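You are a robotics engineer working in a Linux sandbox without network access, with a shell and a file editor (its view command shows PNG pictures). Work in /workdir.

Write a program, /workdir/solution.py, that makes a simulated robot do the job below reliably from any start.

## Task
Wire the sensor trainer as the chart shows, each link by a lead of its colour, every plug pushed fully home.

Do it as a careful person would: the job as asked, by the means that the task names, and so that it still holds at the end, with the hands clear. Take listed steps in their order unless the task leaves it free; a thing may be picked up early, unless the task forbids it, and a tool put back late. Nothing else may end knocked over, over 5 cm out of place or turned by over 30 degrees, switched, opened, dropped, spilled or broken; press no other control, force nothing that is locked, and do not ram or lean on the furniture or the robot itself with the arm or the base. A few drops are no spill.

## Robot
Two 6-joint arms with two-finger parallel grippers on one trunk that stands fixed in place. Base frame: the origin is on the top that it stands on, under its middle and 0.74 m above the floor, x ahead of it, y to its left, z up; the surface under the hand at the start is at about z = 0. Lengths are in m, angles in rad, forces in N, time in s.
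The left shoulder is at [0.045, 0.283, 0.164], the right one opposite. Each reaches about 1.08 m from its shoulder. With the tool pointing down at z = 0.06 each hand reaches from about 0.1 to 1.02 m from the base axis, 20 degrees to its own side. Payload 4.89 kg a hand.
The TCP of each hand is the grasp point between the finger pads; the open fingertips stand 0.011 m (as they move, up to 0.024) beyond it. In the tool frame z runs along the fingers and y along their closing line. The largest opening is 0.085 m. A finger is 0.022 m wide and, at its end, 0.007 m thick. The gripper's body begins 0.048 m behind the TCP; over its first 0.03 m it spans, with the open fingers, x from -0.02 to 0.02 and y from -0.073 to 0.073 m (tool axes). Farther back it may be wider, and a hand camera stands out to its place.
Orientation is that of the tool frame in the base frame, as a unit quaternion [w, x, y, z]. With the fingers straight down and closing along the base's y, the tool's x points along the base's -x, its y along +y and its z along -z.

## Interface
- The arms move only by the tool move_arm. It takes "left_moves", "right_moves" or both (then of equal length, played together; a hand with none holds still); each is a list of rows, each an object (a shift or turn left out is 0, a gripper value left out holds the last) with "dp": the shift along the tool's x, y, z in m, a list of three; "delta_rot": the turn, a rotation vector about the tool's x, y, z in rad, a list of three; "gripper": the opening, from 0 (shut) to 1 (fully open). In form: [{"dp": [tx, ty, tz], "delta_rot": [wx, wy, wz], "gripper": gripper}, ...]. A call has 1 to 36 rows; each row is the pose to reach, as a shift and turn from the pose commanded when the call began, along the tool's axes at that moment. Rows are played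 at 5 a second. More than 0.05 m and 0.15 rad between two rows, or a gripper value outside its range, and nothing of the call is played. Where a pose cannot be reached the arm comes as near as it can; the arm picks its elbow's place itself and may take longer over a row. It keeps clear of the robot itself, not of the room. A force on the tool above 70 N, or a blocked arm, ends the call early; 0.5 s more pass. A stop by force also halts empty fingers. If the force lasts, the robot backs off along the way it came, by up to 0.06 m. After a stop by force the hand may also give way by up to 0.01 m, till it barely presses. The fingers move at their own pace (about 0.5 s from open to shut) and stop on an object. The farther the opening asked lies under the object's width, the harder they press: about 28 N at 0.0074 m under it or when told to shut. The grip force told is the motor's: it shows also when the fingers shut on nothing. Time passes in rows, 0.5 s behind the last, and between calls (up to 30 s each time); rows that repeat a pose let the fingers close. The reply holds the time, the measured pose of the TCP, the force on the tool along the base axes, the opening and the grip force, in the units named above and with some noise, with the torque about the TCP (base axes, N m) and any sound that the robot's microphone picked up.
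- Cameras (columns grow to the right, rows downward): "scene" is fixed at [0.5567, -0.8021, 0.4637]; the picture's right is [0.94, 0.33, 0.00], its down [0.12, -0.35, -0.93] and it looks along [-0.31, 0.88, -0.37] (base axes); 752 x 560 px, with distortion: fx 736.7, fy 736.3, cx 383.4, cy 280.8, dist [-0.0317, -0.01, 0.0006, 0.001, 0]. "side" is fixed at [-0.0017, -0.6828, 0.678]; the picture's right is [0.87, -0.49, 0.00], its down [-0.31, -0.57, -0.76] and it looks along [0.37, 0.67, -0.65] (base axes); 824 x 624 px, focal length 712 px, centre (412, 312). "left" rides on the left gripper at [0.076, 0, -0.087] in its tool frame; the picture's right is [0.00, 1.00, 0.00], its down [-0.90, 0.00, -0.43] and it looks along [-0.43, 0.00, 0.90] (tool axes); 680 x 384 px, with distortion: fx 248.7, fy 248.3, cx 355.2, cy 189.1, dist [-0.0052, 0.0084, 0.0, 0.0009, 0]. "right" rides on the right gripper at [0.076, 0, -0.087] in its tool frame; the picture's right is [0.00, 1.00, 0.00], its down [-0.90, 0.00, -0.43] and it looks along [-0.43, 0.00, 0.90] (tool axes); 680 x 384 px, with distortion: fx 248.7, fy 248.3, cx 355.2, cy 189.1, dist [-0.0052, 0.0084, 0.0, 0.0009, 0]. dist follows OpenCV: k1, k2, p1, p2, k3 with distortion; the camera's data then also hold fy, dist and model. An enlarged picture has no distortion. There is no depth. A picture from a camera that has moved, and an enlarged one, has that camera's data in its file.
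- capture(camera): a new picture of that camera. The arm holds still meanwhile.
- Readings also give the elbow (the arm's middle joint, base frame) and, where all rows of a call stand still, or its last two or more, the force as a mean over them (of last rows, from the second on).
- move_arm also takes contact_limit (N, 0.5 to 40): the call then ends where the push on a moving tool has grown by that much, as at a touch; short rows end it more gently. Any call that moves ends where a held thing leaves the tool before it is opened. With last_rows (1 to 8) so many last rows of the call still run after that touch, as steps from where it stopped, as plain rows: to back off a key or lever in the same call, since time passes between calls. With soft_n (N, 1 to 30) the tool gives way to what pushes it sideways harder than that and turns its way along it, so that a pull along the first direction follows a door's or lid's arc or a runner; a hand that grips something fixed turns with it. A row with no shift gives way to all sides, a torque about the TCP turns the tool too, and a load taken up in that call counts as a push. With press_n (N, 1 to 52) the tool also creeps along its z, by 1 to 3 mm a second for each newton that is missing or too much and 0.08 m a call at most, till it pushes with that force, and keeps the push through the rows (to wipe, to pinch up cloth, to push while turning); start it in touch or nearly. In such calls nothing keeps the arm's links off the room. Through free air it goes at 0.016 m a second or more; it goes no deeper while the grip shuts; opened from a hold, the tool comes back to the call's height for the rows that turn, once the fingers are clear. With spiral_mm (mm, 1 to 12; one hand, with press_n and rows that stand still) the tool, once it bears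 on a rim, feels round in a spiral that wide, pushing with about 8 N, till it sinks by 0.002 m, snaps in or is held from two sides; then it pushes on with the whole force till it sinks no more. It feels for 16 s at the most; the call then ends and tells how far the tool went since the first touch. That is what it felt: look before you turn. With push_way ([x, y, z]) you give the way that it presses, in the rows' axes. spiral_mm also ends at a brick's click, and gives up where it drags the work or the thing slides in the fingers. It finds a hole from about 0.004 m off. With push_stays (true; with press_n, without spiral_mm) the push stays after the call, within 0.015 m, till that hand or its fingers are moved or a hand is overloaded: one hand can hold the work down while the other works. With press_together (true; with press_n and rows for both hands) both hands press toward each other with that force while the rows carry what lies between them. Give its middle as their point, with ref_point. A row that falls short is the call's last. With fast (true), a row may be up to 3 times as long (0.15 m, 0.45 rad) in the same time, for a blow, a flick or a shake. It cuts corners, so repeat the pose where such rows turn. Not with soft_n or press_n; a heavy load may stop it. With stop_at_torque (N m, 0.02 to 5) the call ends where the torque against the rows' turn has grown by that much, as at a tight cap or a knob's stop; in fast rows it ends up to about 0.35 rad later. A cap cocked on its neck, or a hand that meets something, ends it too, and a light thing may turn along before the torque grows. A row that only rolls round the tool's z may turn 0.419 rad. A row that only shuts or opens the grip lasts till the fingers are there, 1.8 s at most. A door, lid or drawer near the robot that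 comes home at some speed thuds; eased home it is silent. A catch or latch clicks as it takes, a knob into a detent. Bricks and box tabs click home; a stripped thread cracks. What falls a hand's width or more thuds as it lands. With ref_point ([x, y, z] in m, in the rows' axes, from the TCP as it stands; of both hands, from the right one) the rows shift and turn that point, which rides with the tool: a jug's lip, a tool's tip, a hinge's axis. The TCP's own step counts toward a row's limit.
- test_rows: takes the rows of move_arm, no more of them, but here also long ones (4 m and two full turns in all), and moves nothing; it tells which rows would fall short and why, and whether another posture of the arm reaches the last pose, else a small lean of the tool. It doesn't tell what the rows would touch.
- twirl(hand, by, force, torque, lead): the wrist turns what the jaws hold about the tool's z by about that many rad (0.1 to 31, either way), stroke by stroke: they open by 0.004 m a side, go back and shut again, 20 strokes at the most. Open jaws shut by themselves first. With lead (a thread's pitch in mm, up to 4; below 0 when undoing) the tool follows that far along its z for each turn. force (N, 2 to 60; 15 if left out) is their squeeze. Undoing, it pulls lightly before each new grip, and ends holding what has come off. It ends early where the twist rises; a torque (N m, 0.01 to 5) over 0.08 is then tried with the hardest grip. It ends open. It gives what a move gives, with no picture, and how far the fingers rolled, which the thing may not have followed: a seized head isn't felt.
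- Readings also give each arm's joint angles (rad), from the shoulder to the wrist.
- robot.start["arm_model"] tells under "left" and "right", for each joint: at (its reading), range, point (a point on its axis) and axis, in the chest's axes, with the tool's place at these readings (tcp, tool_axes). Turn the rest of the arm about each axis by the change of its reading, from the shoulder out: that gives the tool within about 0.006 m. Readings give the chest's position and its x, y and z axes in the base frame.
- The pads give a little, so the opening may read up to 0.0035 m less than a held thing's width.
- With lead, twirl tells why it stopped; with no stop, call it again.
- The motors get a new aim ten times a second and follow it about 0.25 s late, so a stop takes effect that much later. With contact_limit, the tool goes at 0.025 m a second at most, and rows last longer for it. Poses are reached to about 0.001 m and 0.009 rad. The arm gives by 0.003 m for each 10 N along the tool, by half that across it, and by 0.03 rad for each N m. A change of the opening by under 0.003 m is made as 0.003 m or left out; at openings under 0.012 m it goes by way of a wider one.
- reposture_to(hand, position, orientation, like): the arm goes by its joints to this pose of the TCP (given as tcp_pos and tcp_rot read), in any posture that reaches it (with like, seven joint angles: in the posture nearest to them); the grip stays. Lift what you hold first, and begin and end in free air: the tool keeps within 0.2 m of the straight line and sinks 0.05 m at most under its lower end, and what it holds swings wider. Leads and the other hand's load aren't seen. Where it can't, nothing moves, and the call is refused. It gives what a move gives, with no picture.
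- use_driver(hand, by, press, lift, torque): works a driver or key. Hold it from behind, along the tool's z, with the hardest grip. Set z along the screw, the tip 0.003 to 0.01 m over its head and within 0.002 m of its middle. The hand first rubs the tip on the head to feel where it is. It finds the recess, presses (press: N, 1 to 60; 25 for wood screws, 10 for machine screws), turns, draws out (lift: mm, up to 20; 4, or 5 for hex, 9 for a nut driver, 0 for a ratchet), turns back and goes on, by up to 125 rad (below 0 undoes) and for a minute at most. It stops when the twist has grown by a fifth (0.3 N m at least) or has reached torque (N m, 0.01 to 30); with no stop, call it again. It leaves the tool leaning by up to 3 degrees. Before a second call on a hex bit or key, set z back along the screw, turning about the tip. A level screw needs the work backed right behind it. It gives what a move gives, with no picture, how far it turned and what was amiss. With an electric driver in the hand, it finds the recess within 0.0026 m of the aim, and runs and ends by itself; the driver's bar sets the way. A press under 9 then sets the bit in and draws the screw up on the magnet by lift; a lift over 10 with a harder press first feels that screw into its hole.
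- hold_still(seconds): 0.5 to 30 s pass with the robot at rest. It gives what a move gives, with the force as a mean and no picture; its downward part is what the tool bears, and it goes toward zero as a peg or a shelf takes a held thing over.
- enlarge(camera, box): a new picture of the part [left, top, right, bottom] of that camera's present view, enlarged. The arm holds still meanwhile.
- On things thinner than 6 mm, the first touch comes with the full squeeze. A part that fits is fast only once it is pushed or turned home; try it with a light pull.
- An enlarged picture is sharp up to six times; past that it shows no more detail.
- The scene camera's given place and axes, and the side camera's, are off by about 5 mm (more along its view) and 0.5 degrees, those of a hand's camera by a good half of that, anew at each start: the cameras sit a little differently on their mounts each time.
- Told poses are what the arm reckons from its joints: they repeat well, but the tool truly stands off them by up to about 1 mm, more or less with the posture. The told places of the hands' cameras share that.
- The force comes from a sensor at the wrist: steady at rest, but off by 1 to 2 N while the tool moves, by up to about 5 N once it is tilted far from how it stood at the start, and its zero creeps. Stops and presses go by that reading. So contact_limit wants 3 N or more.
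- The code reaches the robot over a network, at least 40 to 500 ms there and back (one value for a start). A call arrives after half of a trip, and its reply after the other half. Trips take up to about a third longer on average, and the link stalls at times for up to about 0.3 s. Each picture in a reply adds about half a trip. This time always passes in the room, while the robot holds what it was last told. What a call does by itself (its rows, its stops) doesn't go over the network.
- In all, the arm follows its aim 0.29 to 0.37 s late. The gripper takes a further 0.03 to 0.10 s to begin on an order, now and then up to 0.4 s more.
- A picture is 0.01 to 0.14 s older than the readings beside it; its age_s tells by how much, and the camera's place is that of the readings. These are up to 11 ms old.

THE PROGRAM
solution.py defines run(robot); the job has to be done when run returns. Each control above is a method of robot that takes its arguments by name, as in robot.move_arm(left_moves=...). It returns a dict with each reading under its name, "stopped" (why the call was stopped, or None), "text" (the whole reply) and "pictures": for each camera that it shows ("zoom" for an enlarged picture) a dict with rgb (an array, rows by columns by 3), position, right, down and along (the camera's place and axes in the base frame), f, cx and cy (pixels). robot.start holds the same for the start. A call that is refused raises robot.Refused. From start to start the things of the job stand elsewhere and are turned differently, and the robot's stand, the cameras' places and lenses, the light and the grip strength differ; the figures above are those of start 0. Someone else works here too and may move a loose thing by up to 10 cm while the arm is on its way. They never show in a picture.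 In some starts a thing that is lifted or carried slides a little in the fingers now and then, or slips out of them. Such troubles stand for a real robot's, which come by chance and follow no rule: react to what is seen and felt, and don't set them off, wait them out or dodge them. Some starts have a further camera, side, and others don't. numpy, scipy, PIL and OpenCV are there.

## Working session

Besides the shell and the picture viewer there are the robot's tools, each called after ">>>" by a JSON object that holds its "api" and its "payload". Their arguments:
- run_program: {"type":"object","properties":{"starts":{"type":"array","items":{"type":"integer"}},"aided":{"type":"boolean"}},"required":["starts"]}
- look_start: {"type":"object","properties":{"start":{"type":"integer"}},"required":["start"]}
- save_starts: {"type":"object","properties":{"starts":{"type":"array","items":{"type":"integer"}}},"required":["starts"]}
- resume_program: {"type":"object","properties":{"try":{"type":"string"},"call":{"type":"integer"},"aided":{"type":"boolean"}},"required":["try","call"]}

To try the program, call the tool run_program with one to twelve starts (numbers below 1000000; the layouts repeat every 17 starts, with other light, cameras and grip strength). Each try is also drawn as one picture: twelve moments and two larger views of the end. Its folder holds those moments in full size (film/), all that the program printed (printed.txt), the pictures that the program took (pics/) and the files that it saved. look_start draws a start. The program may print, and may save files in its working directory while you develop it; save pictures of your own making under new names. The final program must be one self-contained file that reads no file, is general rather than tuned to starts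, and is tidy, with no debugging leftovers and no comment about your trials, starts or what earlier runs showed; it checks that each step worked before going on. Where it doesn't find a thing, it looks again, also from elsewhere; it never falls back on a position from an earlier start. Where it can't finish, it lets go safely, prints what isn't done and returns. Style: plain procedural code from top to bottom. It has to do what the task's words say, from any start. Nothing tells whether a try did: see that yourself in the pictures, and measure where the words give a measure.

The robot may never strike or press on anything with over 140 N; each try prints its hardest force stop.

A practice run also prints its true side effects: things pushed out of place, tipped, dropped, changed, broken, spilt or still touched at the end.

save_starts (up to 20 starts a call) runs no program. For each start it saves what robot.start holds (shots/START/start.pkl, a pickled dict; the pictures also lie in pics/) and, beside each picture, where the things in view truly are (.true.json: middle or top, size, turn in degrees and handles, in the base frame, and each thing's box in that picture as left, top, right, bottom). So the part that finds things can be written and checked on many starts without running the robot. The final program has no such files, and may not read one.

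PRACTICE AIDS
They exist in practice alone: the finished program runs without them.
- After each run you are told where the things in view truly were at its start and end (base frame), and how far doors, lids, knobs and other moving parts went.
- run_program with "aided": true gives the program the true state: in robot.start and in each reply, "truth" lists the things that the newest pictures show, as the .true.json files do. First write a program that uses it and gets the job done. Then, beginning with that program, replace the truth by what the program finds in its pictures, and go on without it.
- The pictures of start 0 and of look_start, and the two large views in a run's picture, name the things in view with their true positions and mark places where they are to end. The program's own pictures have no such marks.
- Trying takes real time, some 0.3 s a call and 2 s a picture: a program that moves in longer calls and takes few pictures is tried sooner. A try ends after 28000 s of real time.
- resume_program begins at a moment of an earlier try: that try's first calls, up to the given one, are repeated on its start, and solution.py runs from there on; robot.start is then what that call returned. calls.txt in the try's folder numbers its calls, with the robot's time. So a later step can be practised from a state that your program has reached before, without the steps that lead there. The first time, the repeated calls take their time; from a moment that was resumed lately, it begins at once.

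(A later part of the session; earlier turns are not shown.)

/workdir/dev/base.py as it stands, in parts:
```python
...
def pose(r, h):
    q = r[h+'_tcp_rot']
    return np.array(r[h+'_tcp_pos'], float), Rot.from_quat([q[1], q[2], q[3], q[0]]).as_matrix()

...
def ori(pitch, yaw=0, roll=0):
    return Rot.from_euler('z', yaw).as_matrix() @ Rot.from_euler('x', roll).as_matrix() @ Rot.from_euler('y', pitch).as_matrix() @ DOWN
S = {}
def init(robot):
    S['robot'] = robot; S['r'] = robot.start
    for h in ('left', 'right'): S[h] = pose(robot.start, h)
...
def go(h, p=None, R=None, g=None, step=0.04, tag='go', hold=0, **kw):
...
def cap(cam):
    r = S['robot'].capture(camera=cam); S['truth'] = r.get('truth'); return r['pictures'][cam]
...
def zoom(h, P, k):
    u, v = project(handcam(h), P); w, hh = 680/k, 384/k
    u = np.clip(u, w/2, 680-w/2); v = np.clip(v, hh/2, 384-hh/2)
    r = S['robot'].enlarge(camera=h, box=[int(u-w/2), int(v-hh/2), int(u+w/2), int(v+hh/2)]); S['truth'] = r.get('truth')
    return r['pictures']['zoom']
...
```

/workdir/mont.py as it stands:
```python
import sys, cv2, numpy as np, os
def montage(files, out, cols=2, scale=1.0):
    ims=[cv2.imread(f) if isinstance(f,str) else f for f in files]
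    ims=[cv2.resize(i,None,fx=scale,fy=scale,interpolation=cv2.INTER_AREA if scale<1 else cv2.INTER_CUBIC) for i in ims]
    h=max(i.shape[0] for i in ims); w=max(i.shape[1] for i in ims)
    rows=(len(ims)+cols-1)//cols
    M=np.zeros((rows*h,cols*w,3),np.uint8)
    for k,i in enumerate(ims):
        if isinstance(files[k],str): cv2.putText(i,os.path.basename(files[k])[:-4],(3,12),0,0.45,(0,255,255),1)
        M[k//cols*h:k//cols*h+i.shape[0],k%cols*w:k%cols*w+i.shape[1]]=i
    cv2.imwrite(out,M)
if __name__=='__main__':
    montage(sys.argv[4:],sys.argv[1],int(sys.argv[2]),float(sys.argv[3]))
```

```bash
cd /workdir; d=$(ls -d runs/* | tail -1); grep -v "lead'" $d/printed.txt | sed "s/'size': .0.015, 0.015, 0.045.,//; s/'name': 'yellow plug',//" | cut -c1-260; cd $d/pics; python3 /workdir/mont.py /workdir/tmp/m.png 3 0.75 $(ls *.png | grep -v "000_\|side")
```

```text
go 2.0 right [ 0.3994 -0.2998  0.25  ] err [-0.6  0.2  0. ] [ 0.004  0.001 -0.001] F [-0.5, 0.1, -0.5] T [0.08, -0.05, 0.0] w 0.0264 0.0 stop None []
go 5.4 right [ 0.2593 -0.018   0.0654] err [-0.3  0.7 -0.2] [ 0.001 -0.     0.003] F [-0.4, -0.9, -0.1] T [0.19, -0.07, -0.07] w 0.0264 0.0 stop None []
go 8.0 right [ 0.2597 -0.018   0.0255] err [ 0.1  0.7 -0.1] [ 0.001 -0.     0.003] F [-1.2, -0.4, 1.0] T [0.16, -0.25, 0.01] w 0.0264 0.1 stop None []
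go 9.3 right [ 0.2597 -0.018   0.0255] err [ 0.1  0.7 -0.1] [ 0.001 -0.     0.003] F [-1.2, 0.0, 1.0] T [0.12, -0.26, 0.05] w 0.0148 27.7 stop None []
    { 'centre': [0.236, 0.03, 0.008],  'yaw': -80.0, 'tilt': 90, 'foot_top_z': [0.0, 0.015]}
    { 'centre': [0.245, -0.021, 0.008],  'yaw': -81.0, 'tilt': 90, 'foot_top_z': [0.0, 0.015]}
go 11.8 right [ 0.2599 -0.0182  0.0758] err [0.3 0.5 0.2] [ 0.001 -0.     0.003] F [-0.5, -0.2, -0.1] T [0.12, -0.1, -0.02] w 0.0148 27.6 stop None []
    { 'centre': [0.236, 0.03, 0.008],  'yaw': -80.0, 'tilt': 90, 'foot_top_z': [0.0, 0.015]}
    { 'centre': [0.245, -0.021, 0.058],  'yaw': -81.0, 'tilt': 90, 'foot_top_z': [0.05, 0.065]}
go 15.7 right [ 0.331  -0.0535  0.1398] err [0.4 0.3 0.3] [-0.004 -0.001  0.   ] F [0.1, 0.8, -1.9] T [-0.14, -0.12, -0.03] w 0.0148 28.0 stop None []
go 18.0 right [ 0.4109 -0.0532  0.0994] err [ 0.3  0.6 -0.1] [-0.003 -0.001  0.003] F [-0.2, -0.2, -1.4] T [-0.04, -0.13, 0.08] w 0.0148 28.4 stop None []
    { 'centre': [0.317, -0.005, 0.011],  'yaw': -93.0, 'tilt': 71, 'foot_top_z': [-0.006, 0.028]}
    { 'centre': [0.429, -0.053, 0.084],  'yaw': -90.0, 'tilt': 1, 'foot_top_z': [0.061, 0.107]}
go 20.8 right [ 0.4106 -0.0535  0.0825] err [-0.   0.3 -0. ] [-0.003 -0.001  0.001] F [0.6, -0.5, -1.1] T [0.0, 0.0, 0.1] w 0.0148 27.9 stop None []
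    { 'centre': [0.318, -0.008, 0.011],  'yaw': -87.0, 'tilt': 71, 'foot_top_z': [-0.006, 0.028]}
    { 'centre': [0.429, -0.053, 0.067],  'yaw': -90.0, 'tilt': 1, 'foot_top_z': [0.044, 0.09]}
go 23.9 right [ 0.4104 -0.0542  0.0774] err [-0.2 -0.4  1.9] [-0.004 -0.004  0.   ] F [-0.7, -1.7, 3.2] T [-0.07, -0.23, 0.07] w 0.0148 27.4 stop None []
    { 'centre': [0.318, -0.008, 0.011],  'yaw': -85.0, 'tilt': 71, 'foot_top_z': [-0.005, 0.027]}
    { 'centre': [0.429, -0.054, 0.062],  'yaw': -89.0, 'tilt': 2, 'foot_top_z': [0.039, 0.085]}
go 26.4 right [ 0.4105 -0.0543  0.075 ] err [-0.1 -0.5  1.5] [-0.    -0.004 -0.004] F [-0.2, -1.8, 4.1] T [-0.11, -0.14, 0.03] w 0.0148 27.8 stop None []
    { 'centre': [0.343, -0.011, 0.014],  'yaw': -78.0, 'tilt': 60, 'foot_top_z': [-0.005, 0.034]}
    { 'centre': [0.429, -0.054, 0.06],  'yaw': -89.0, 'tilt': 2, 'foot_top_z': [0.037, 0.083]}
go 28.8 right [ 0.4103 -0.0542  0.0746] err [-0.3 -0.4  3.1] [-0.002 -0.007 -0.005] F [0.9, -3.9, 6.0] T [-0.2, -0.2, -0.03] w 0.0148 27.8 stop None []
    { 'centre': [0.343, -0.011, 0.014],  'yaw': -78.0, 'tilt': 60, 'foot_top_z': [-0.005, 0.034]}
    { 'centre': [0.429, -0.054, 0.059],  'yaw': -89.0, 'tilt': 2, 'foot_top_z': [0.037, 0.082]}
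go 31.3 right [ 0.4105 -0.0542  0.0742] err [-0.1 -0.4  4.7] [-0.003 -0.01  -0.003] F [0.7, -4.4, 8.9] T [-0.21, -0.25, -0.03] w 0.0148 27.8 stop None []
    { 'centre': [0.343, -0.011, 0.014],  'yaw': -78.0, 'tilt': 60, 'foot_top_z': [-0.005, 0.034]}
    { 'centre': [0.429, -0.054, 0.059],  'yaw': -89.0, 'tilt': 2, 'foot_top_z': [0.036, 0.081]}
go 33.8 right [ 0.4103 -0.0541  0.073 ] err [-0.3 -0.3  5.5] [-0.    -0.014 -0.004] F [-0.1, -5.2, 13.8] T [-0.18, -0.27, 0.03] w 0.0148 27.8 stop None []
    { 'centre': [0.343, -0.011, 0.014],  'yaw': -78.0, 'tilt': 60, 'foot_top_z': [-0.005, 0.034]}
    { 'centre': [0.429, -0.054, 0.058],  'yaw': -89.0, 'tilt': 2, 'foot_top_z': [0.035, 0.081]}
go 36.2 right [ 0.4107 -0.0542  0.0692] err [ 0.1 -0.4  3.7] [-0.004 -0.007 -0.006] F [-1.4, -6.5, 8.0] T [-0.13, -0.21, 0.06] w 0.0148 27.7 stop None ['heard: snap']
    { 'centre': [0.343, -0.012, 0.014],  'yaw': -78.0, 'tilt': 60, 'foot_top_z': [-0.005, 0.034]}
    { 'centre': [0.429, -0.054, 0.054],  'yaw': -89.0, 'tilt': 3, 'foot_top_z': [0.031, 0.077]}
go 38.7 right [ 0.4105 -0.0542  0.0689] err [-0.1 -0.4  5.4] [-0.002 -0.012 -0.005] F [-0.1, -5.9, 11.1] T [-0.13, -0.33, 0.04] w 0.0148 27.5 stop None []
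    { 'centre': [0.343, -0.012, 0.014],  'yaw': -78.0, 'tilt': 60, 'foot_top_z': [-0.005, 0.034]}
    { 'centre': [0.429, -0.054, 0.054],  'yaw': -89.0, 'tilt': 2, 'foot_top_z': [0.031, 0.077]}
go 40.6 right [ 0.4106 -0.0542  0.0691] err [-0.  -0.4  1.6] [-0.002 -0.005 -0.005] F [0.9, -4.6, 2.1] T [-0.08, -0.22, 0.06] w 0.0148 27.9 stop None []
go 42.3 right [ 0.4106 -0.0543  0.069 ] err [-0.  -0.5  1.5] [-0.002 -0.005 -0.005] F [0.4, -0.5, -1.1] T [0.0, -0.05, 0.11] w 0.0236 0.1 stop None []
    { 'centre': [0.343, -0.012, 0.014],  'yaw': -78.0, 'tilt': 60, 'foot_top_z': [-0.005, 0.034]}
    { 'centre': [0.429, -0.054, 0.054],  'yaw': -89.0, 'tilt': 2, 'foot_top_z': [0.031, 0.077]}
go 44.8 right [ 0.3685 -0.0539  0.1095] err [ 0.3 -0.1 -0.4] [-0.002 -0.005 -0.005] F [0.5, -0.3, -1.3] T [-0.01, -0.05, 0.08] w 0.0236 0.1 stop None []
    { 'centre': [0.343, -0.012, 0.014],  'yaw': -78.0, 'tilt': 60, 'foot_top_z': [-0.005, 0.034]}
    { 'centre': [0.429, -0.054, 0.054],  'yaw': -89.0, 'tilt': 2, 'foot_top_z': [0.031, 0.077]}
go 48.5 right [ 0.3998 -0.05    0.2001] err [-0.2  0.   0.1] [-0.001 -0.002 -0.004] F [-1.0, -0.4, 0.2] T [0.11, -0.17, -0.04] w 0.0236 0.0 stop None []
```

View /workdir/tmp/m.png

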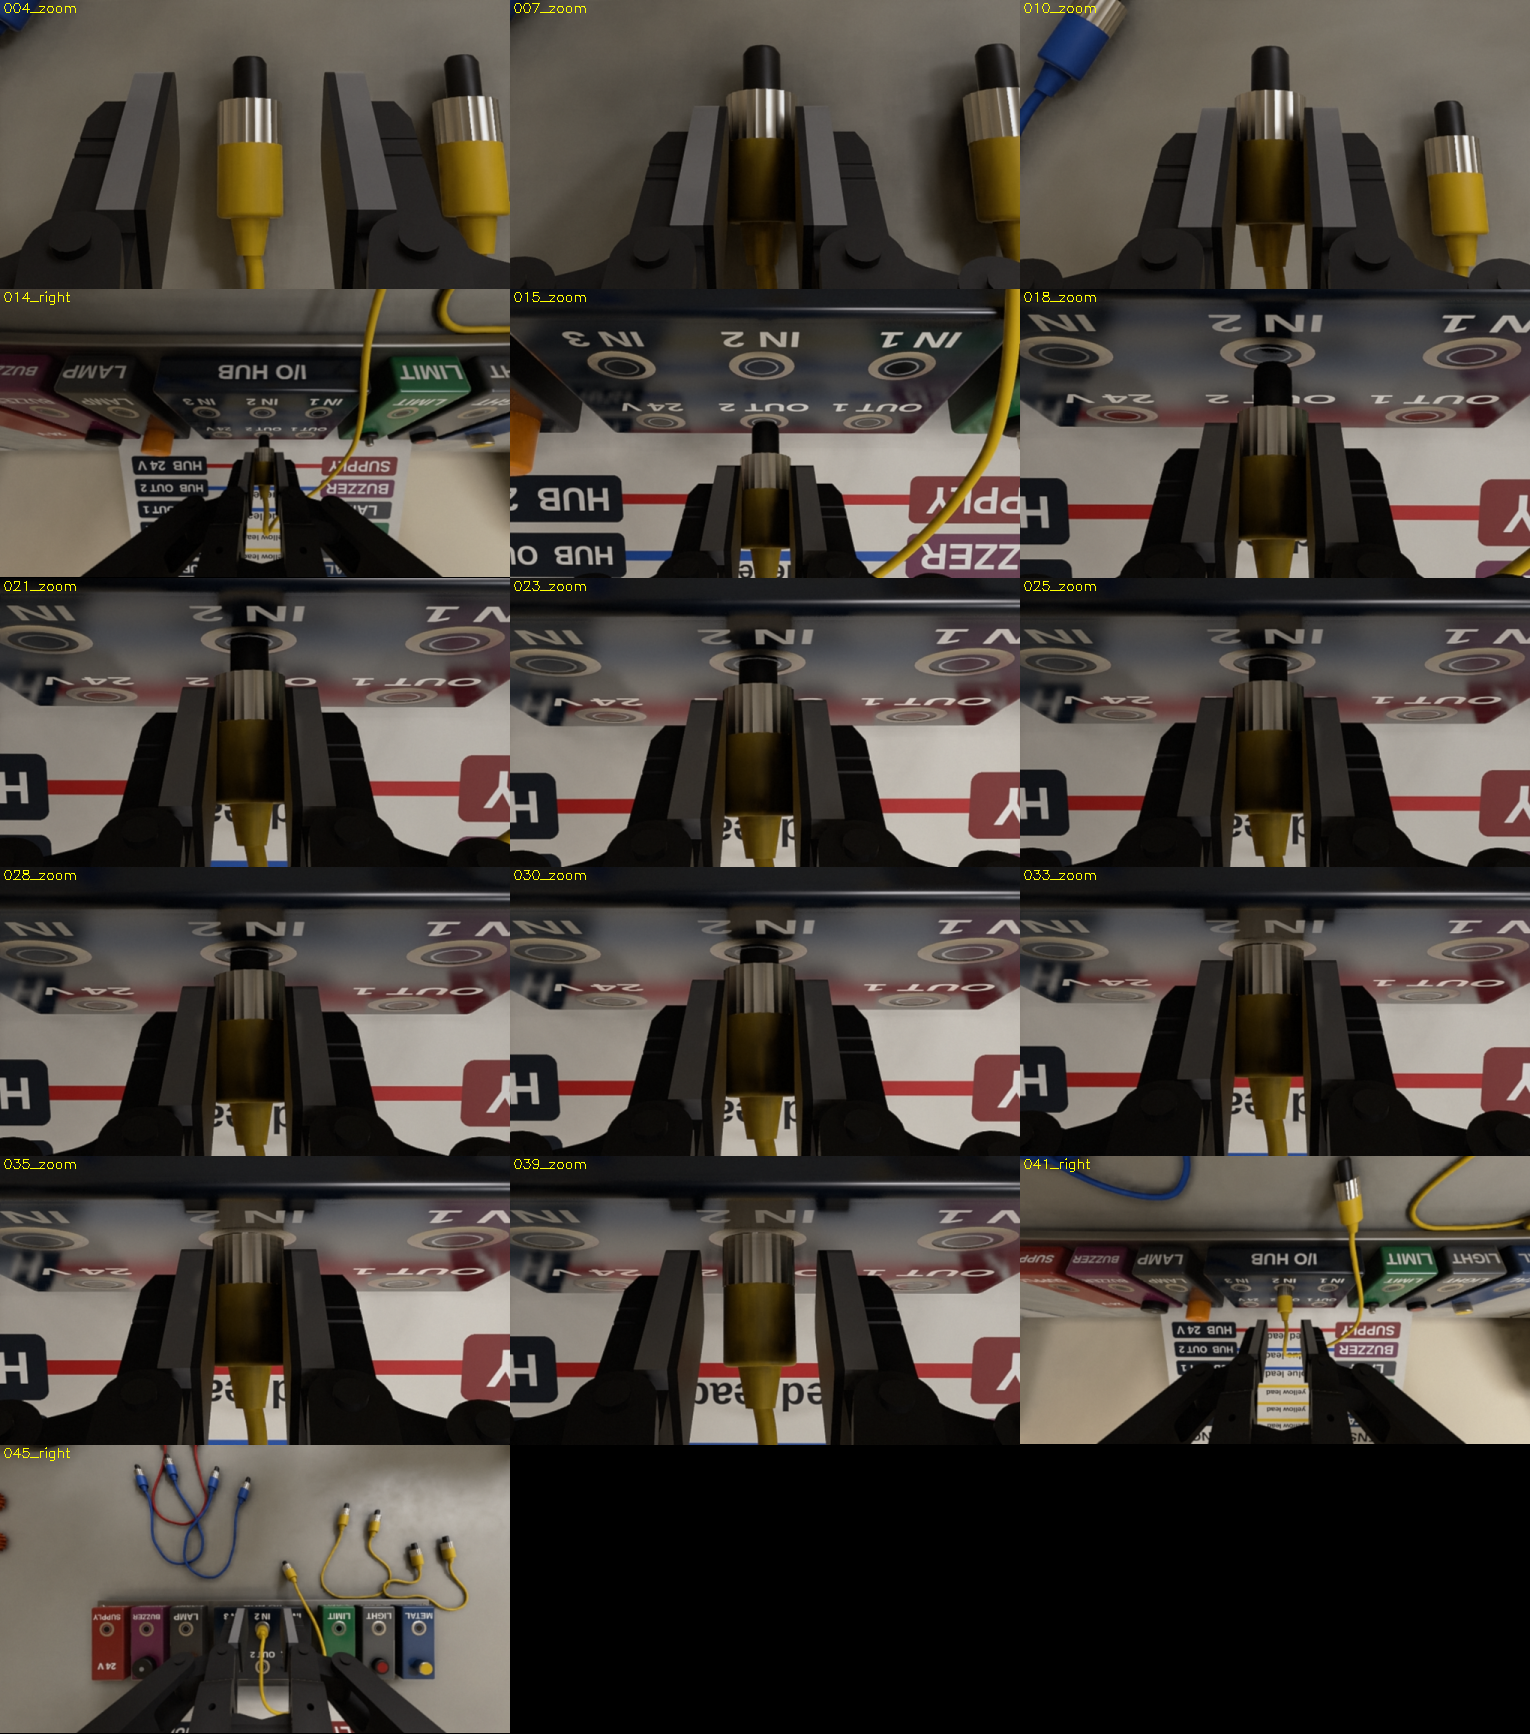

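```bash
cd /workdir; d=$(ls -d runs/* | tail -1); cd $d/pics; python3 /workdir/mont.py /workdir/tmp/m.png 2 1 $(ls *.png | grep  "side" | tail -2)
```

```text
(no output)
```

View /workdir/tmp/m.png

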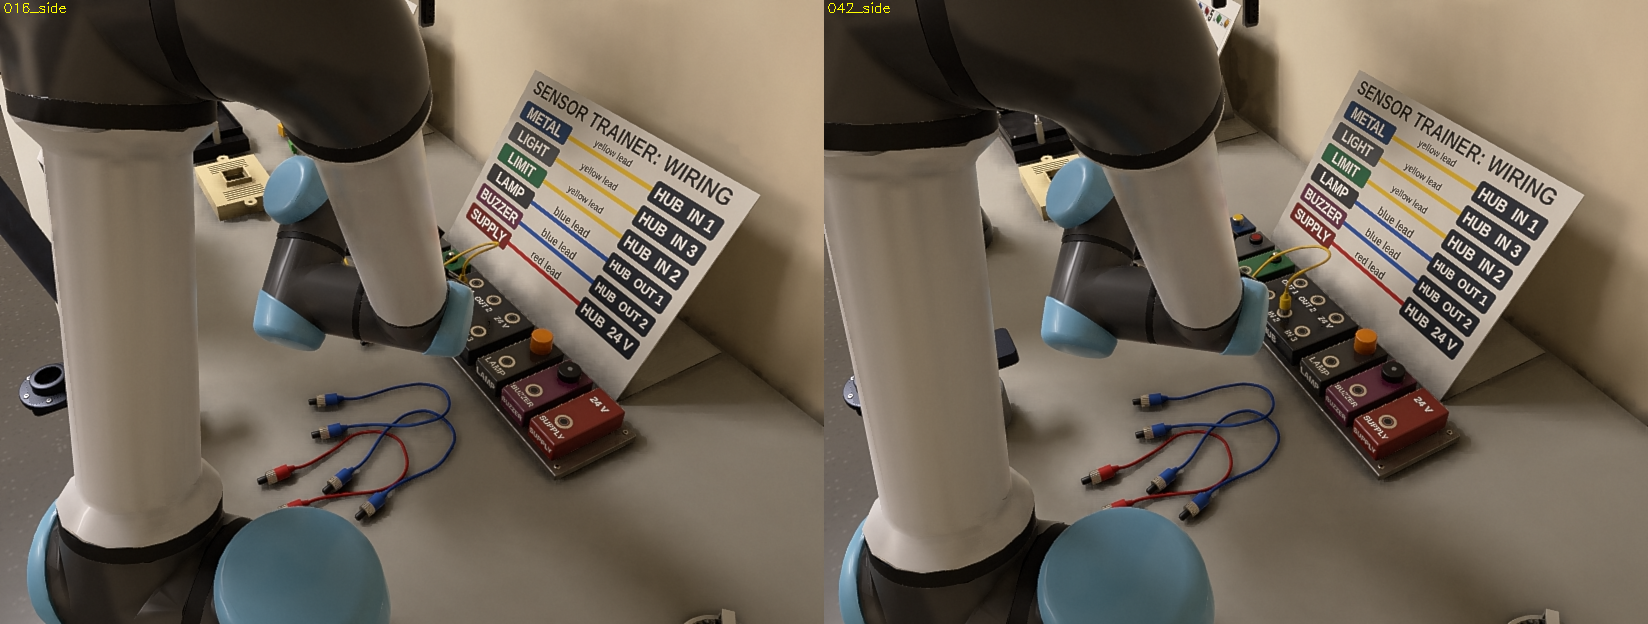

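```bash
cd /workdir; cat > dev/e4.py <<'EOF'
def lookR(along, down):
    along = np.array(along, float); along /= np.linalg.norm(along)
    down = np.array(down, float); down -= along*(down@along); down /= np.linalg.norm(down)
    x = -0.903*down - 0.43*along; z = -0.43*down + 0.903*along
    return Rot.from_matrix(np.stack([x, np.cross(z, x), z], 1)).as_matrix()
def run(robot):
    init(robot)
    go('right', [0.40, -0.2, 0.25], ori(0), g=0.024)
    R = lookR([0,-1,0],[0,0,1])
    go('left', [0.45,0.25,0.35], R)
    go('left', np.array([0.40, 0.2, 0.31])-R@[0.076,0,-0.087], R, hold=2)
    cap('left'); zoom('left', [0.4,-0.2,0.31], 3); zoom('left', [0.4,-0.2,0.27], 6)
    go('right', [0.40, -0.2, 0.25], ori(0, 1.5708), hold=2)
    cap('left'); zoom('left', [0.4,-0.2,0.31], 3); zoom('left', [0.4,-0.2,0.27], 6)
    go('left', [0.45,0.45,0.35], ori(0))
    R = lookR([-1,0,-0.6],[0,0,-1])
    go('right', np.array([0.35, 0.0, 0.33])-R@[0.076,0,-0.087], R, hold=2); cap('right')
    R = lookR([-1,0.8,-0.7],[0,0,-1])
    go('right', np.array([0.3, -0.22, 0.33])-R@[0.076,0,-0.087], R, hold=2); cap('right')
    go('right', [0.3,-0.1,0.2], ori(0))
    p0, R0 = S['right']
    for p, R in (([0.05,0,0.1], ori(0)), ([0.12,-0.25,0.03], ori(0)), ([0.12,-0.216,0.03], ori(0.785)), ([0.41,-0.28,0.07], ori(-0.785)), ([0.41,-0.28,0.07], ori(-0.785,-0.5)), ([0.41,0.17,0.07], ori(-0.785))):
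        r = robot.test_rows(right_moves=[dict(dp=list(R0.T@(p-p0)), delta_rot=list(Rot.from_matrix(R0.T@R).as_rotvec()))])
        print(p, {k: v for k, v in r.items() if k != 'truth'})
EOF
cat dev/base.py dev/e4.py > solution.py
```

```text
(no output)
```

>>> {"api": "run_program", "payload": {"starts": [0], "aided": true}}

```text
start 0: the program ran to its end; ended at 31 s after 22 calls; force stops 0; side effects: none; picture: runs/005_start0/film.png
truly, at the start (base frame, m): yellow lead middle [0.374, 0.217, 0.004]; yellow plug middle [0.307, 0.248, 0.008], turned -78.0 degrees; yellow plug middle [0.318, 0.197, 0.008], turned -78.0 degrees; yellow lead middle [0.343, 0.099, 0.003]; yellow plug middle [0.264, 0.13, 0.008], turned -102.0 degrees; yellow plug middle [0.253, 0.079, 0.008], turned -102.0 degrees; yellow lead middle [0.332, 0.0, 0.003]; yellow plug middle [0.236, 0.03, 0.008], turned -80.0 degrees; yellow plug middle [0.245, -0.021, 0.008], turned -81.0 degrees; blue lead middle [0.29, -0.139, 0.006]; blue plug middle [0.208, -0.084, 0.007], turned -109.0 degrees; blue plug middle [0.191, -0.134, 0.008], turned -104.0 degrees; blue lead middle [0.269, -0.2, 0.004]; blue plug middle [0.17, -0.206, 0.007], turned -72.0 degrees; blue plug middle [0.188, -0.254, 0.008], turned -73.0 degrees; red lead middle [0.203, -0.193, 0.003]
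truly, at the end (base frame, m): yellow lead middle [0.374, 0.217, 0.004]; yellow plug middle [0.307, 0.248, 0.008], turned -78.0 degrees; yellow plug middle [0.318, 0.197, 0.008], turned -78.0 degrees; yellow lead middle [0.343, 0.099, 0.003]; yellow plug middle [0.264, 0.13, 0.008], turned -102.0 degrees; yellow plug middle [0.253, 0.079, 0.008], turned -102.0 degrees; yellow lead middle [0.332, 0.0, 0.003]; yellow plug middle [0.236, 0.03, 0.008], turned -80.0 degrees; yellow plug middle [0.245, -0.021, 0.008], turned -81.0 degrees; blue lead middle [0.29, -0.139, 0.006]; blue plug middle [0.208, -0.084, 0.007], turned -109.0 degrees; blue plug middle [0.191, -0.134, 0.008], turned -104.0 degrees; blue lead middle [0.269, -0.2, 0.004]; blue plug middle [0.17, -0.206, 0.007], turned -72.0 degrees; blue plug middle [0.188, -0.254, 0.008], turned -73.0 degrees; red lead middle [0.203, -0.193, 0.003]
    0.004] F [-0.4, -0.8, -0.4] T [0.09, -0.09, 0.01] w 0.0851 0.1 stop None []
go 22.8 right [0.2711 0.0005 0.246 ] err [ 0.4  0.5 -0. ] [0.    0.001 0.   ] F [0.3, -0.9, 0.9] T [0.21, -0.22, -0.06] w 0.0243 0.0 stop None []
go 25.7 right [ 0.2355 -0.1677  0.2496] err [0.  0.7 0.3] [-0.001 -0.004 -0.001] F [1.1, 0.1, 0.8] T [0.18, -0.22, 0.17] w 0.0243 0.0 stop None []
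go 29.6 right [ 0.3004 -0.099   0.2003] err [0.4 1.  0.3] [-0.002  0.002 -0.004] F [-0.3, 0.1, 0.6] T [-0.01, -0.06, -0.01] w 0.0243 0.0 stop None []
[0.05, 0, 0.1] {'stopped': None, 'text': "right hand would fall short: row 1 (row 1: the arm would meet the robot's body; short by 0.043 m and 0.0 rad; no clear posture reaches the last pose from here; it does with the tool turned by [-0.524, 0.0, 0.0] rad about the base axes)", 'right hand would fall short': "row 1 (row 1: the arm would meet the robot's body; short by 0.043 m and 0.0 rad; no clear posture reaches the last pose from here; it does with the tool turned by [-0.524, 0.0, 0.0] rad about the base axes)", 'pictures': {}}
[0.12, -0.25, 0.03] {'stopped': None, 'text': "right hand would fall short: row 1 (row 1: the arm would meet the robot's body; short by 0.056 m and 0.0 rad; no clear posture reaches the last pose from here; it does with the tool turned by [-0.262, 0.0, 0.0] rad about the base axes)", 'right hand would fall short': "row 1 (row 1: the arm would meet the robot's body; short by 0.056 m and 0.0 rad; no clear posture reaches the last pose from here; it does with the tool turned by [-0.262, 0.0, 0.0] rad about the base axes)", 'pictures': {}}
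[0.12, -0.216, 0.03] {'stopped': None, 'text': 'every row is in reach', 'every row is in reach': '', 'pictures': {}}
[0.41, -0.28, 0.07] {'stopped': None, 'text': "right hand would fall short: row 1 (row 1: the arm would meet the robot's body; short by 0.049 m and 0.14 rad; no clear posture reaches the last pose from here; it does with the tool turned by [-0.192, 0.0, -0.192] rad about the base axes)", 'right hand would fall short': "row 1 (row 1: the arm would meet the robot's body; short by 0.049 m and 0.14 rad; no clear posture reaches the last pose from here; it does with the tool turned by [-0.192, 0.0, -0.192] rad about the base axes)", 'pictures': {}}
[0.41, -0.28, 0.07] {'stopped': None, 'text': 'every row is in reach', 'every row is in reach': '', 'pictures': {}}
[0.41, 0.17, 0.07] {'stopped': None, 'text': 'every row is in reach', 'every row is in reach': '', 'pictures': {}}
```

```bash
cd /workdir; d=$(ls -d runs/* | tail -1); head -6 $d/printed.txt | cut -c1-260; cd $d/pics; python3 /workdir/mont.py /workdir/tmp/m.png 2 1 $(ls *.png | grep -v "000_\|side")
```

```text
go 2.0 right [ 0.3994 -0.1999  0.25  ] err [-0.6  0.1  0. ] [-0.002  0.     0.   ] F [-0.7, -0.1, -0.5] T [0.03, -0.09, 0.0] w 0.0243 0.0 stop None []
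go 6.0 left [0.4505 0.2498 0.3503] err [ 0.5 -0.2  0.3] [ 0.003 -0.003  0.003] F [-2.1, -0.6, -1.2] T [-0.13, -0.13, 0.27] w 0.0851 0.1 stop None []
go 8.3 left [0.4001 0.0889 0.341 ] err [ 0.1  0.1 -0.2] [-0.002 -0.001 -0.001] F [-1.9, 0.4, -1.5] T [-0.25, -0.11, 0.24] w 0.0851 0.1 stop None []
go 13.3 right [ 0.3997 -0.1999  0.2499] err [-0.3  0.1 -0.1] [-0.003  0.003 -0.   ] F [0.3, 0.5, -0.5] T [-0.05, 0.03, 0.0] w 0.0243 0.0 stop None []
go 18.3 left [0.4501 0.4496 0.3506] err [ 0.1 -0.4  0.6] [-0.002  0.     0.004] F [-0.4, -0.8, -0.4] T [0.09, -0.09, 0.01] w 0.0851 0.1 stop None []
go 22.8 right [0.2711 0.0005 0.246 ] err [ 0.4  0.5 -0. ] [0.    0.001 0.   ] F [0.3, -0.9, 0.9] T [0.21, -0.22, -0.06] w 0.0243 0.0 stop None []
```

View /workdir/tmp/m.png

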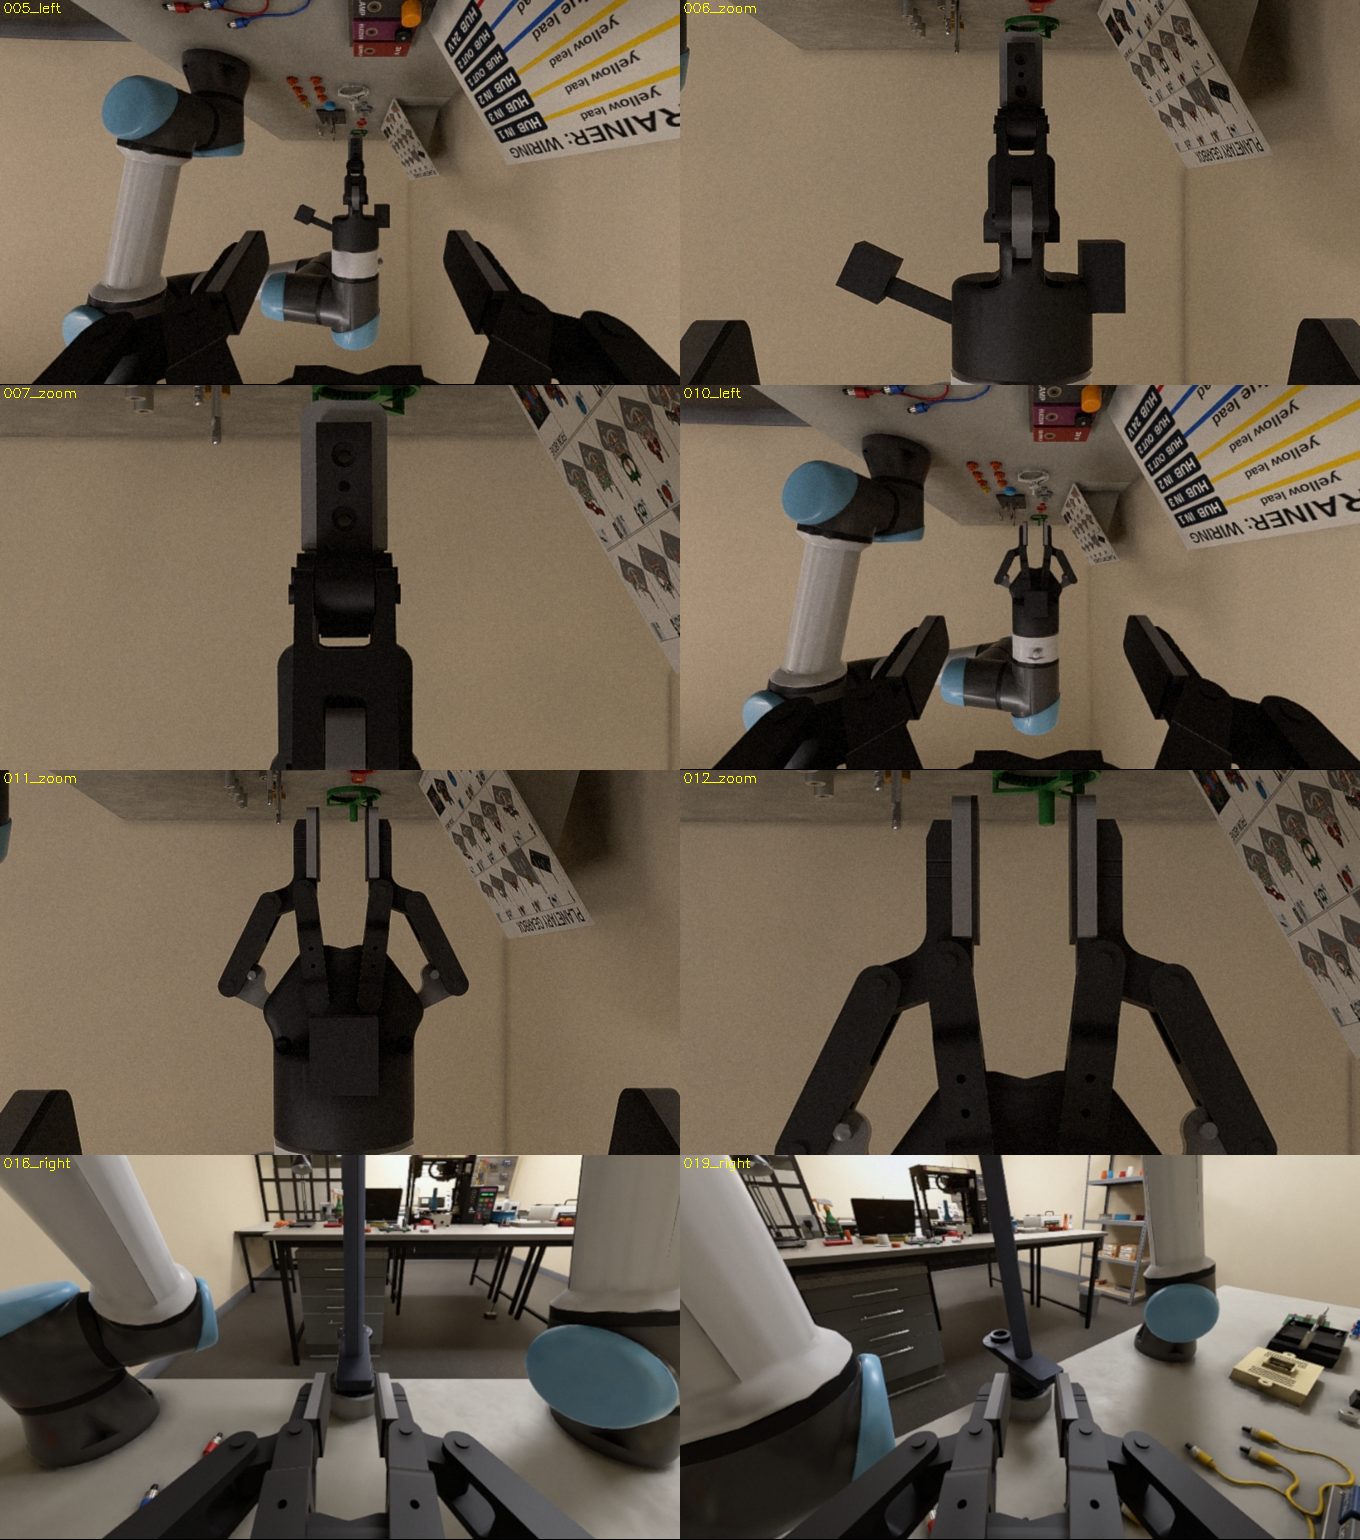

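```bash
cd /workdir; cat > dev/e5.py <<'EOF'
def plugs():
    for t in S['truth']:
        if t['name'].startswith('yellow p') and t['centre'][1] < 0.07: print('   ', t['centre'], t['yaw'], t.get('tilt'))
def run(robot):
    init(robot)
    h = 'right'
    go(h, [0.40, -0.30, 0.25], ori(0.44), g=0.026)
    c = np.array([0.245, -0.021, 0.0075]); yaw = np.radians(9)
    d = -np.array([np.cos(yaw), np.sin(yaw), 0])
    R = ori(0.785, yaw)
    corner = R@[-0.011, 0, 0.0235]
    p = c - d*0.006 - corner; p[2] = 0.0256
    go(h, p+[0,0,0.04], R, hold=2)
    go(h, p, R, step=0.01, hold=2)
    go(h, g=0.0)
    tip = R.T@(c + d*0.0225 - pose(S['r'],h)[0]); tip[1] = 0
    go(h, p+[0,0,0.05], R, step=0.01)
    R2 = ori(-0.785)
    sock = np.array([0.4286, -0.0545, 0.042])
    go(h, sock+[-0.08,0,0.03]-R2@tip, R2, step=0.02)
    for off, tilt, spiral in (([0,0,0],0,0), ([0,0,0],0,1), ([0.0015,0,0],0,0), ([0.003,0,0],0,1), ([-0.003,0.002,0],0,1), ([0,0,0],0.15,1), ([0,0,0],-0.15,1)):
        print('=====', off, tilt, spiral)
        R2 = ori(-0.785+tilt)
        go(h, sock+off+[0,0,0.012]-R2@tip, R2, step=0.02)
        go(h, sock+off+[0,0,0.002]-R2@tip, R2, step=0.01, hold=2)
        zoom(h, sock+[0,0,0.02], 3.5); plugs()
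        way = list(R2.T@[0,0,-1])
        if spiral: go(h, hold=3, press_n=24, spiral_mm=5, push_way=way)
        else: go(h, hold=10, press_n=24, push_way=way)
        zoom(h, sock+[0,0,0.02], 3.5); plugs()
        for k in range(6):
            go(h, S[h][0]+[0,0,0.002], hold=2)
        go(h, S[h][0]+[0,0,0.01], hold=2)
EOF
cat dev/base.py dev/e5.py > solution.py
```

```text
(no output)
```

>>> {"api": "run_program", "payload": {"starts": [0], "aided": true}}

```text
start 0: the program ran to its end; ended at 167 s after 90 calls; force stops 0; side effects: plug2 in2 is still touched; picture: runs/006_start0/film.png
truly, at the start (base frame, m): yellow lead middle [0.374, 0.217, 0.004]; yellow plug middle [0.307, 0.248, 0.008], turned -78.0 degrees; yellow plug middle [0.318, 0.197, 0.008], turned -78.0 degrees; yellow lead middle [0.343, 0.099, 0.003]; yellow plug middle [0.264, 0.13, 0.008], turned -102.0 degrees; yellow plug middle [0.253, 0.079, 0.008], turned -102.0 degrees; yellow lead middle [0.332, 0.0, 0.003]; yellow plug middle [0.236, 0.03, 0.008], turned -80.0 degrees; yellow plug middle [0.245, -0.021, 0.008], turned -81.0 degrees; blue lead middle [0.29, -0.139, 0.006]; blue plug middle [0.208, -0.084, 0.007], turned -109.0 degrees; blue plug middle [0.191, -0.134, 0.008], turned -104.0 degrees; blue lead middle [0.269, -0.2, 0.004]; blue plug middle [0.17, -0.206, 0.007], turned -72.0 degrees; blue plug middle [0.188, -0.254, 0.008], turned -73.0 degrees; red lead middle [0.203, -0.193, 0.003]
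truly, at the end (base frame, m): yellow lead middle [0.374, 0.217, 0.004]; yellow plug middle [0.307, 0.248, 0.008], turned -78.0 degrees; yellow plug middle [0.318, 0.197, 0.008], turned -78.0 degrees; yellow lead middle [0.343, 0.099, 0.003]; yellow plug middle [0.264, 0.13, 0.008], turned -102.0 degrees; yellow plug middle [0.253, 0.079, 0.008], turned -102.0 degrees; yellow lead middle [0.436, -0.016, 0.1]; yellow plug middle [0.339, -0.007, 0.013], turned -99.0 degrees; yellow plug middle [0.421, -0.055, 0.081], turned -84.0 degrees; blue lead middle [0.29, -0.139, 0.006]; blue plug middle [0.208, -0.084, 0.007], turned -109.0 degrees; blue plug middle [0.191, -0.134, 0.008], turned -104.0 degrees; blue lead middle [0.269, -0.2, 0.004]; blue plug middle [0.17, -0.206, 0.007], turned -72.0 degrees; blue plug middle [0.188, -0.254, 0.008], turned -73.0 degrees; red lead middle [0.203, -0.193, 0.003]
one ['heard: pop']
go 140.0 right [ 0.4111 -0.0541  0.078 ] err [ 0.1  0.  -0.2] [ 0.002 -0.     0.001] F [0.0, -0.4, -1.8] T [-0.01, -0.19, 0.09] w 0.0148 27.6 stop None []
go 141.6 right [ 0.4102 -0.0547  0.08  ] err [-0.8 -0.6 -0.2] [ 0.002 -0.     0.001] F [-0.2, -0.4, -1.3] T [-0.01, -0.08, 0.06] w 0.0148 27.8 stop None []
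go 143.1 right [ 0.4104 -0.0548  0.09  ] err [-0.6 -0.7 -0.2] [ 0.002 -0.     0.001] F [0.1, -0.4, -1.6] T [-0.02, -0.08, 0.05] w 0.0148 27.5 stop None []
===== [0, 0, 0] -0.15 1
go 144.7 right [ 0.4048 -0.0551  0.0882] err [-0.4 -0.6 -0.5] [ 0.003  0.003 -0.001] F [0.1, -0.4, -2.0] T [-0.02, -0.17, 0.12] w 0.0148 28.0 stop None []
go 146.2 right [ 0.4048 -0.0549  0.0785] err [-0.4 -0.4 -0.2] [ 0.003  0.001 -0.001] F [0.4, -0.6, -1.3] T [0.01, -0.07, 0.14] w 0.0148 27.5 stop None []
    [0.339, -0.008, 0.014] -98.0 62
    [0.425, -0.055, 0.069] -85.0 14
go 156.3 right [ 0.3991 -0.0558  0.0663] err [ -6.1  -1.3 -12.4] [ 0.009 -0.159  0.018] F [-0.3, -0.7, 1.2] T [-0.04, -0.14, 0.11] w 0.0148 27.9 stop stopped in row 4 (right hand): it sank and bears again, or is held from two sides; the commanded pose is now the measured one ['the right tool went since the first touch: [-0.0053, -0.0007, -0.0064]', 'stopped in row 4 (right hand): it sank and bears again, or is held from two sides; the commanded pose is now the measured one']
    [0.339, -0.008, 0.013] -98.0 63
    [0.421, -0.055, 0.06] -84.0 21
go 158.2 right [ 0.3988 -0.0556  0.0676] err [-0.3  0.2 -0.7] [0.002 0.002 0.001] F [-0.4, -0.7, -1.0] T [-0.02, -0.21, 0.15] w 0.0148 27.8 stop None []
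go 159.7 right [ 0.3997 -0.0555  0.0699] err [ 0.6  0.3 -0.4] [0.002 0.002 0.001] F [0.4, -1.1, -2.3] T [0.02, -0.24, 0.22] w 0.0148 27.7 stop None []
go 161.2 right [ 0.3998 -0.0554  0.0718] err [ 0.7  0.4 -0.5] [0.002 0.002 0.001] F [0.5, -0.8, -1.5] T [0.0, -0.13, 0.18] w 0.0148 28.2 stop None []
go 162.7 right [ 0.3998 -0.0553  0.0736] err [ 0.7  0.5 -0.7] [0.002 0.002 0.001] F [0.0, -1.8, -1.6] T [0.06, -0.16, 0.29] w 0.0148 27.9 stop None []
go 164.2 right [ 0.3996 -0.0555  0.0754] err [ 0.5  0.3 -0.9] [0.002 0.002 0.001] F [0.4, -1.2, -2.2] T [0.03, -0.2, 0.23] w 0.0148 28.2 stop None []
go 165.7 right [ 0.3997 -0.0555  0.0775] err [ 0.6  0.3 -0.8] [0.002 0.002 0.001] F [-0.2, -0.7, -1.9] T [-0.01, -0.2, 0.17] w 0.0148 28.4 stop None []
go 167.2 right [ 0.4    -0.0556  0.0878] err [ 0.9  0.2 -0.5] [0.002 0.002 0.001] F [-0.3, -0.8, -1.8] T [-0.01, -0.2, 0.15] w 0.0148 27.8 stop None []
```

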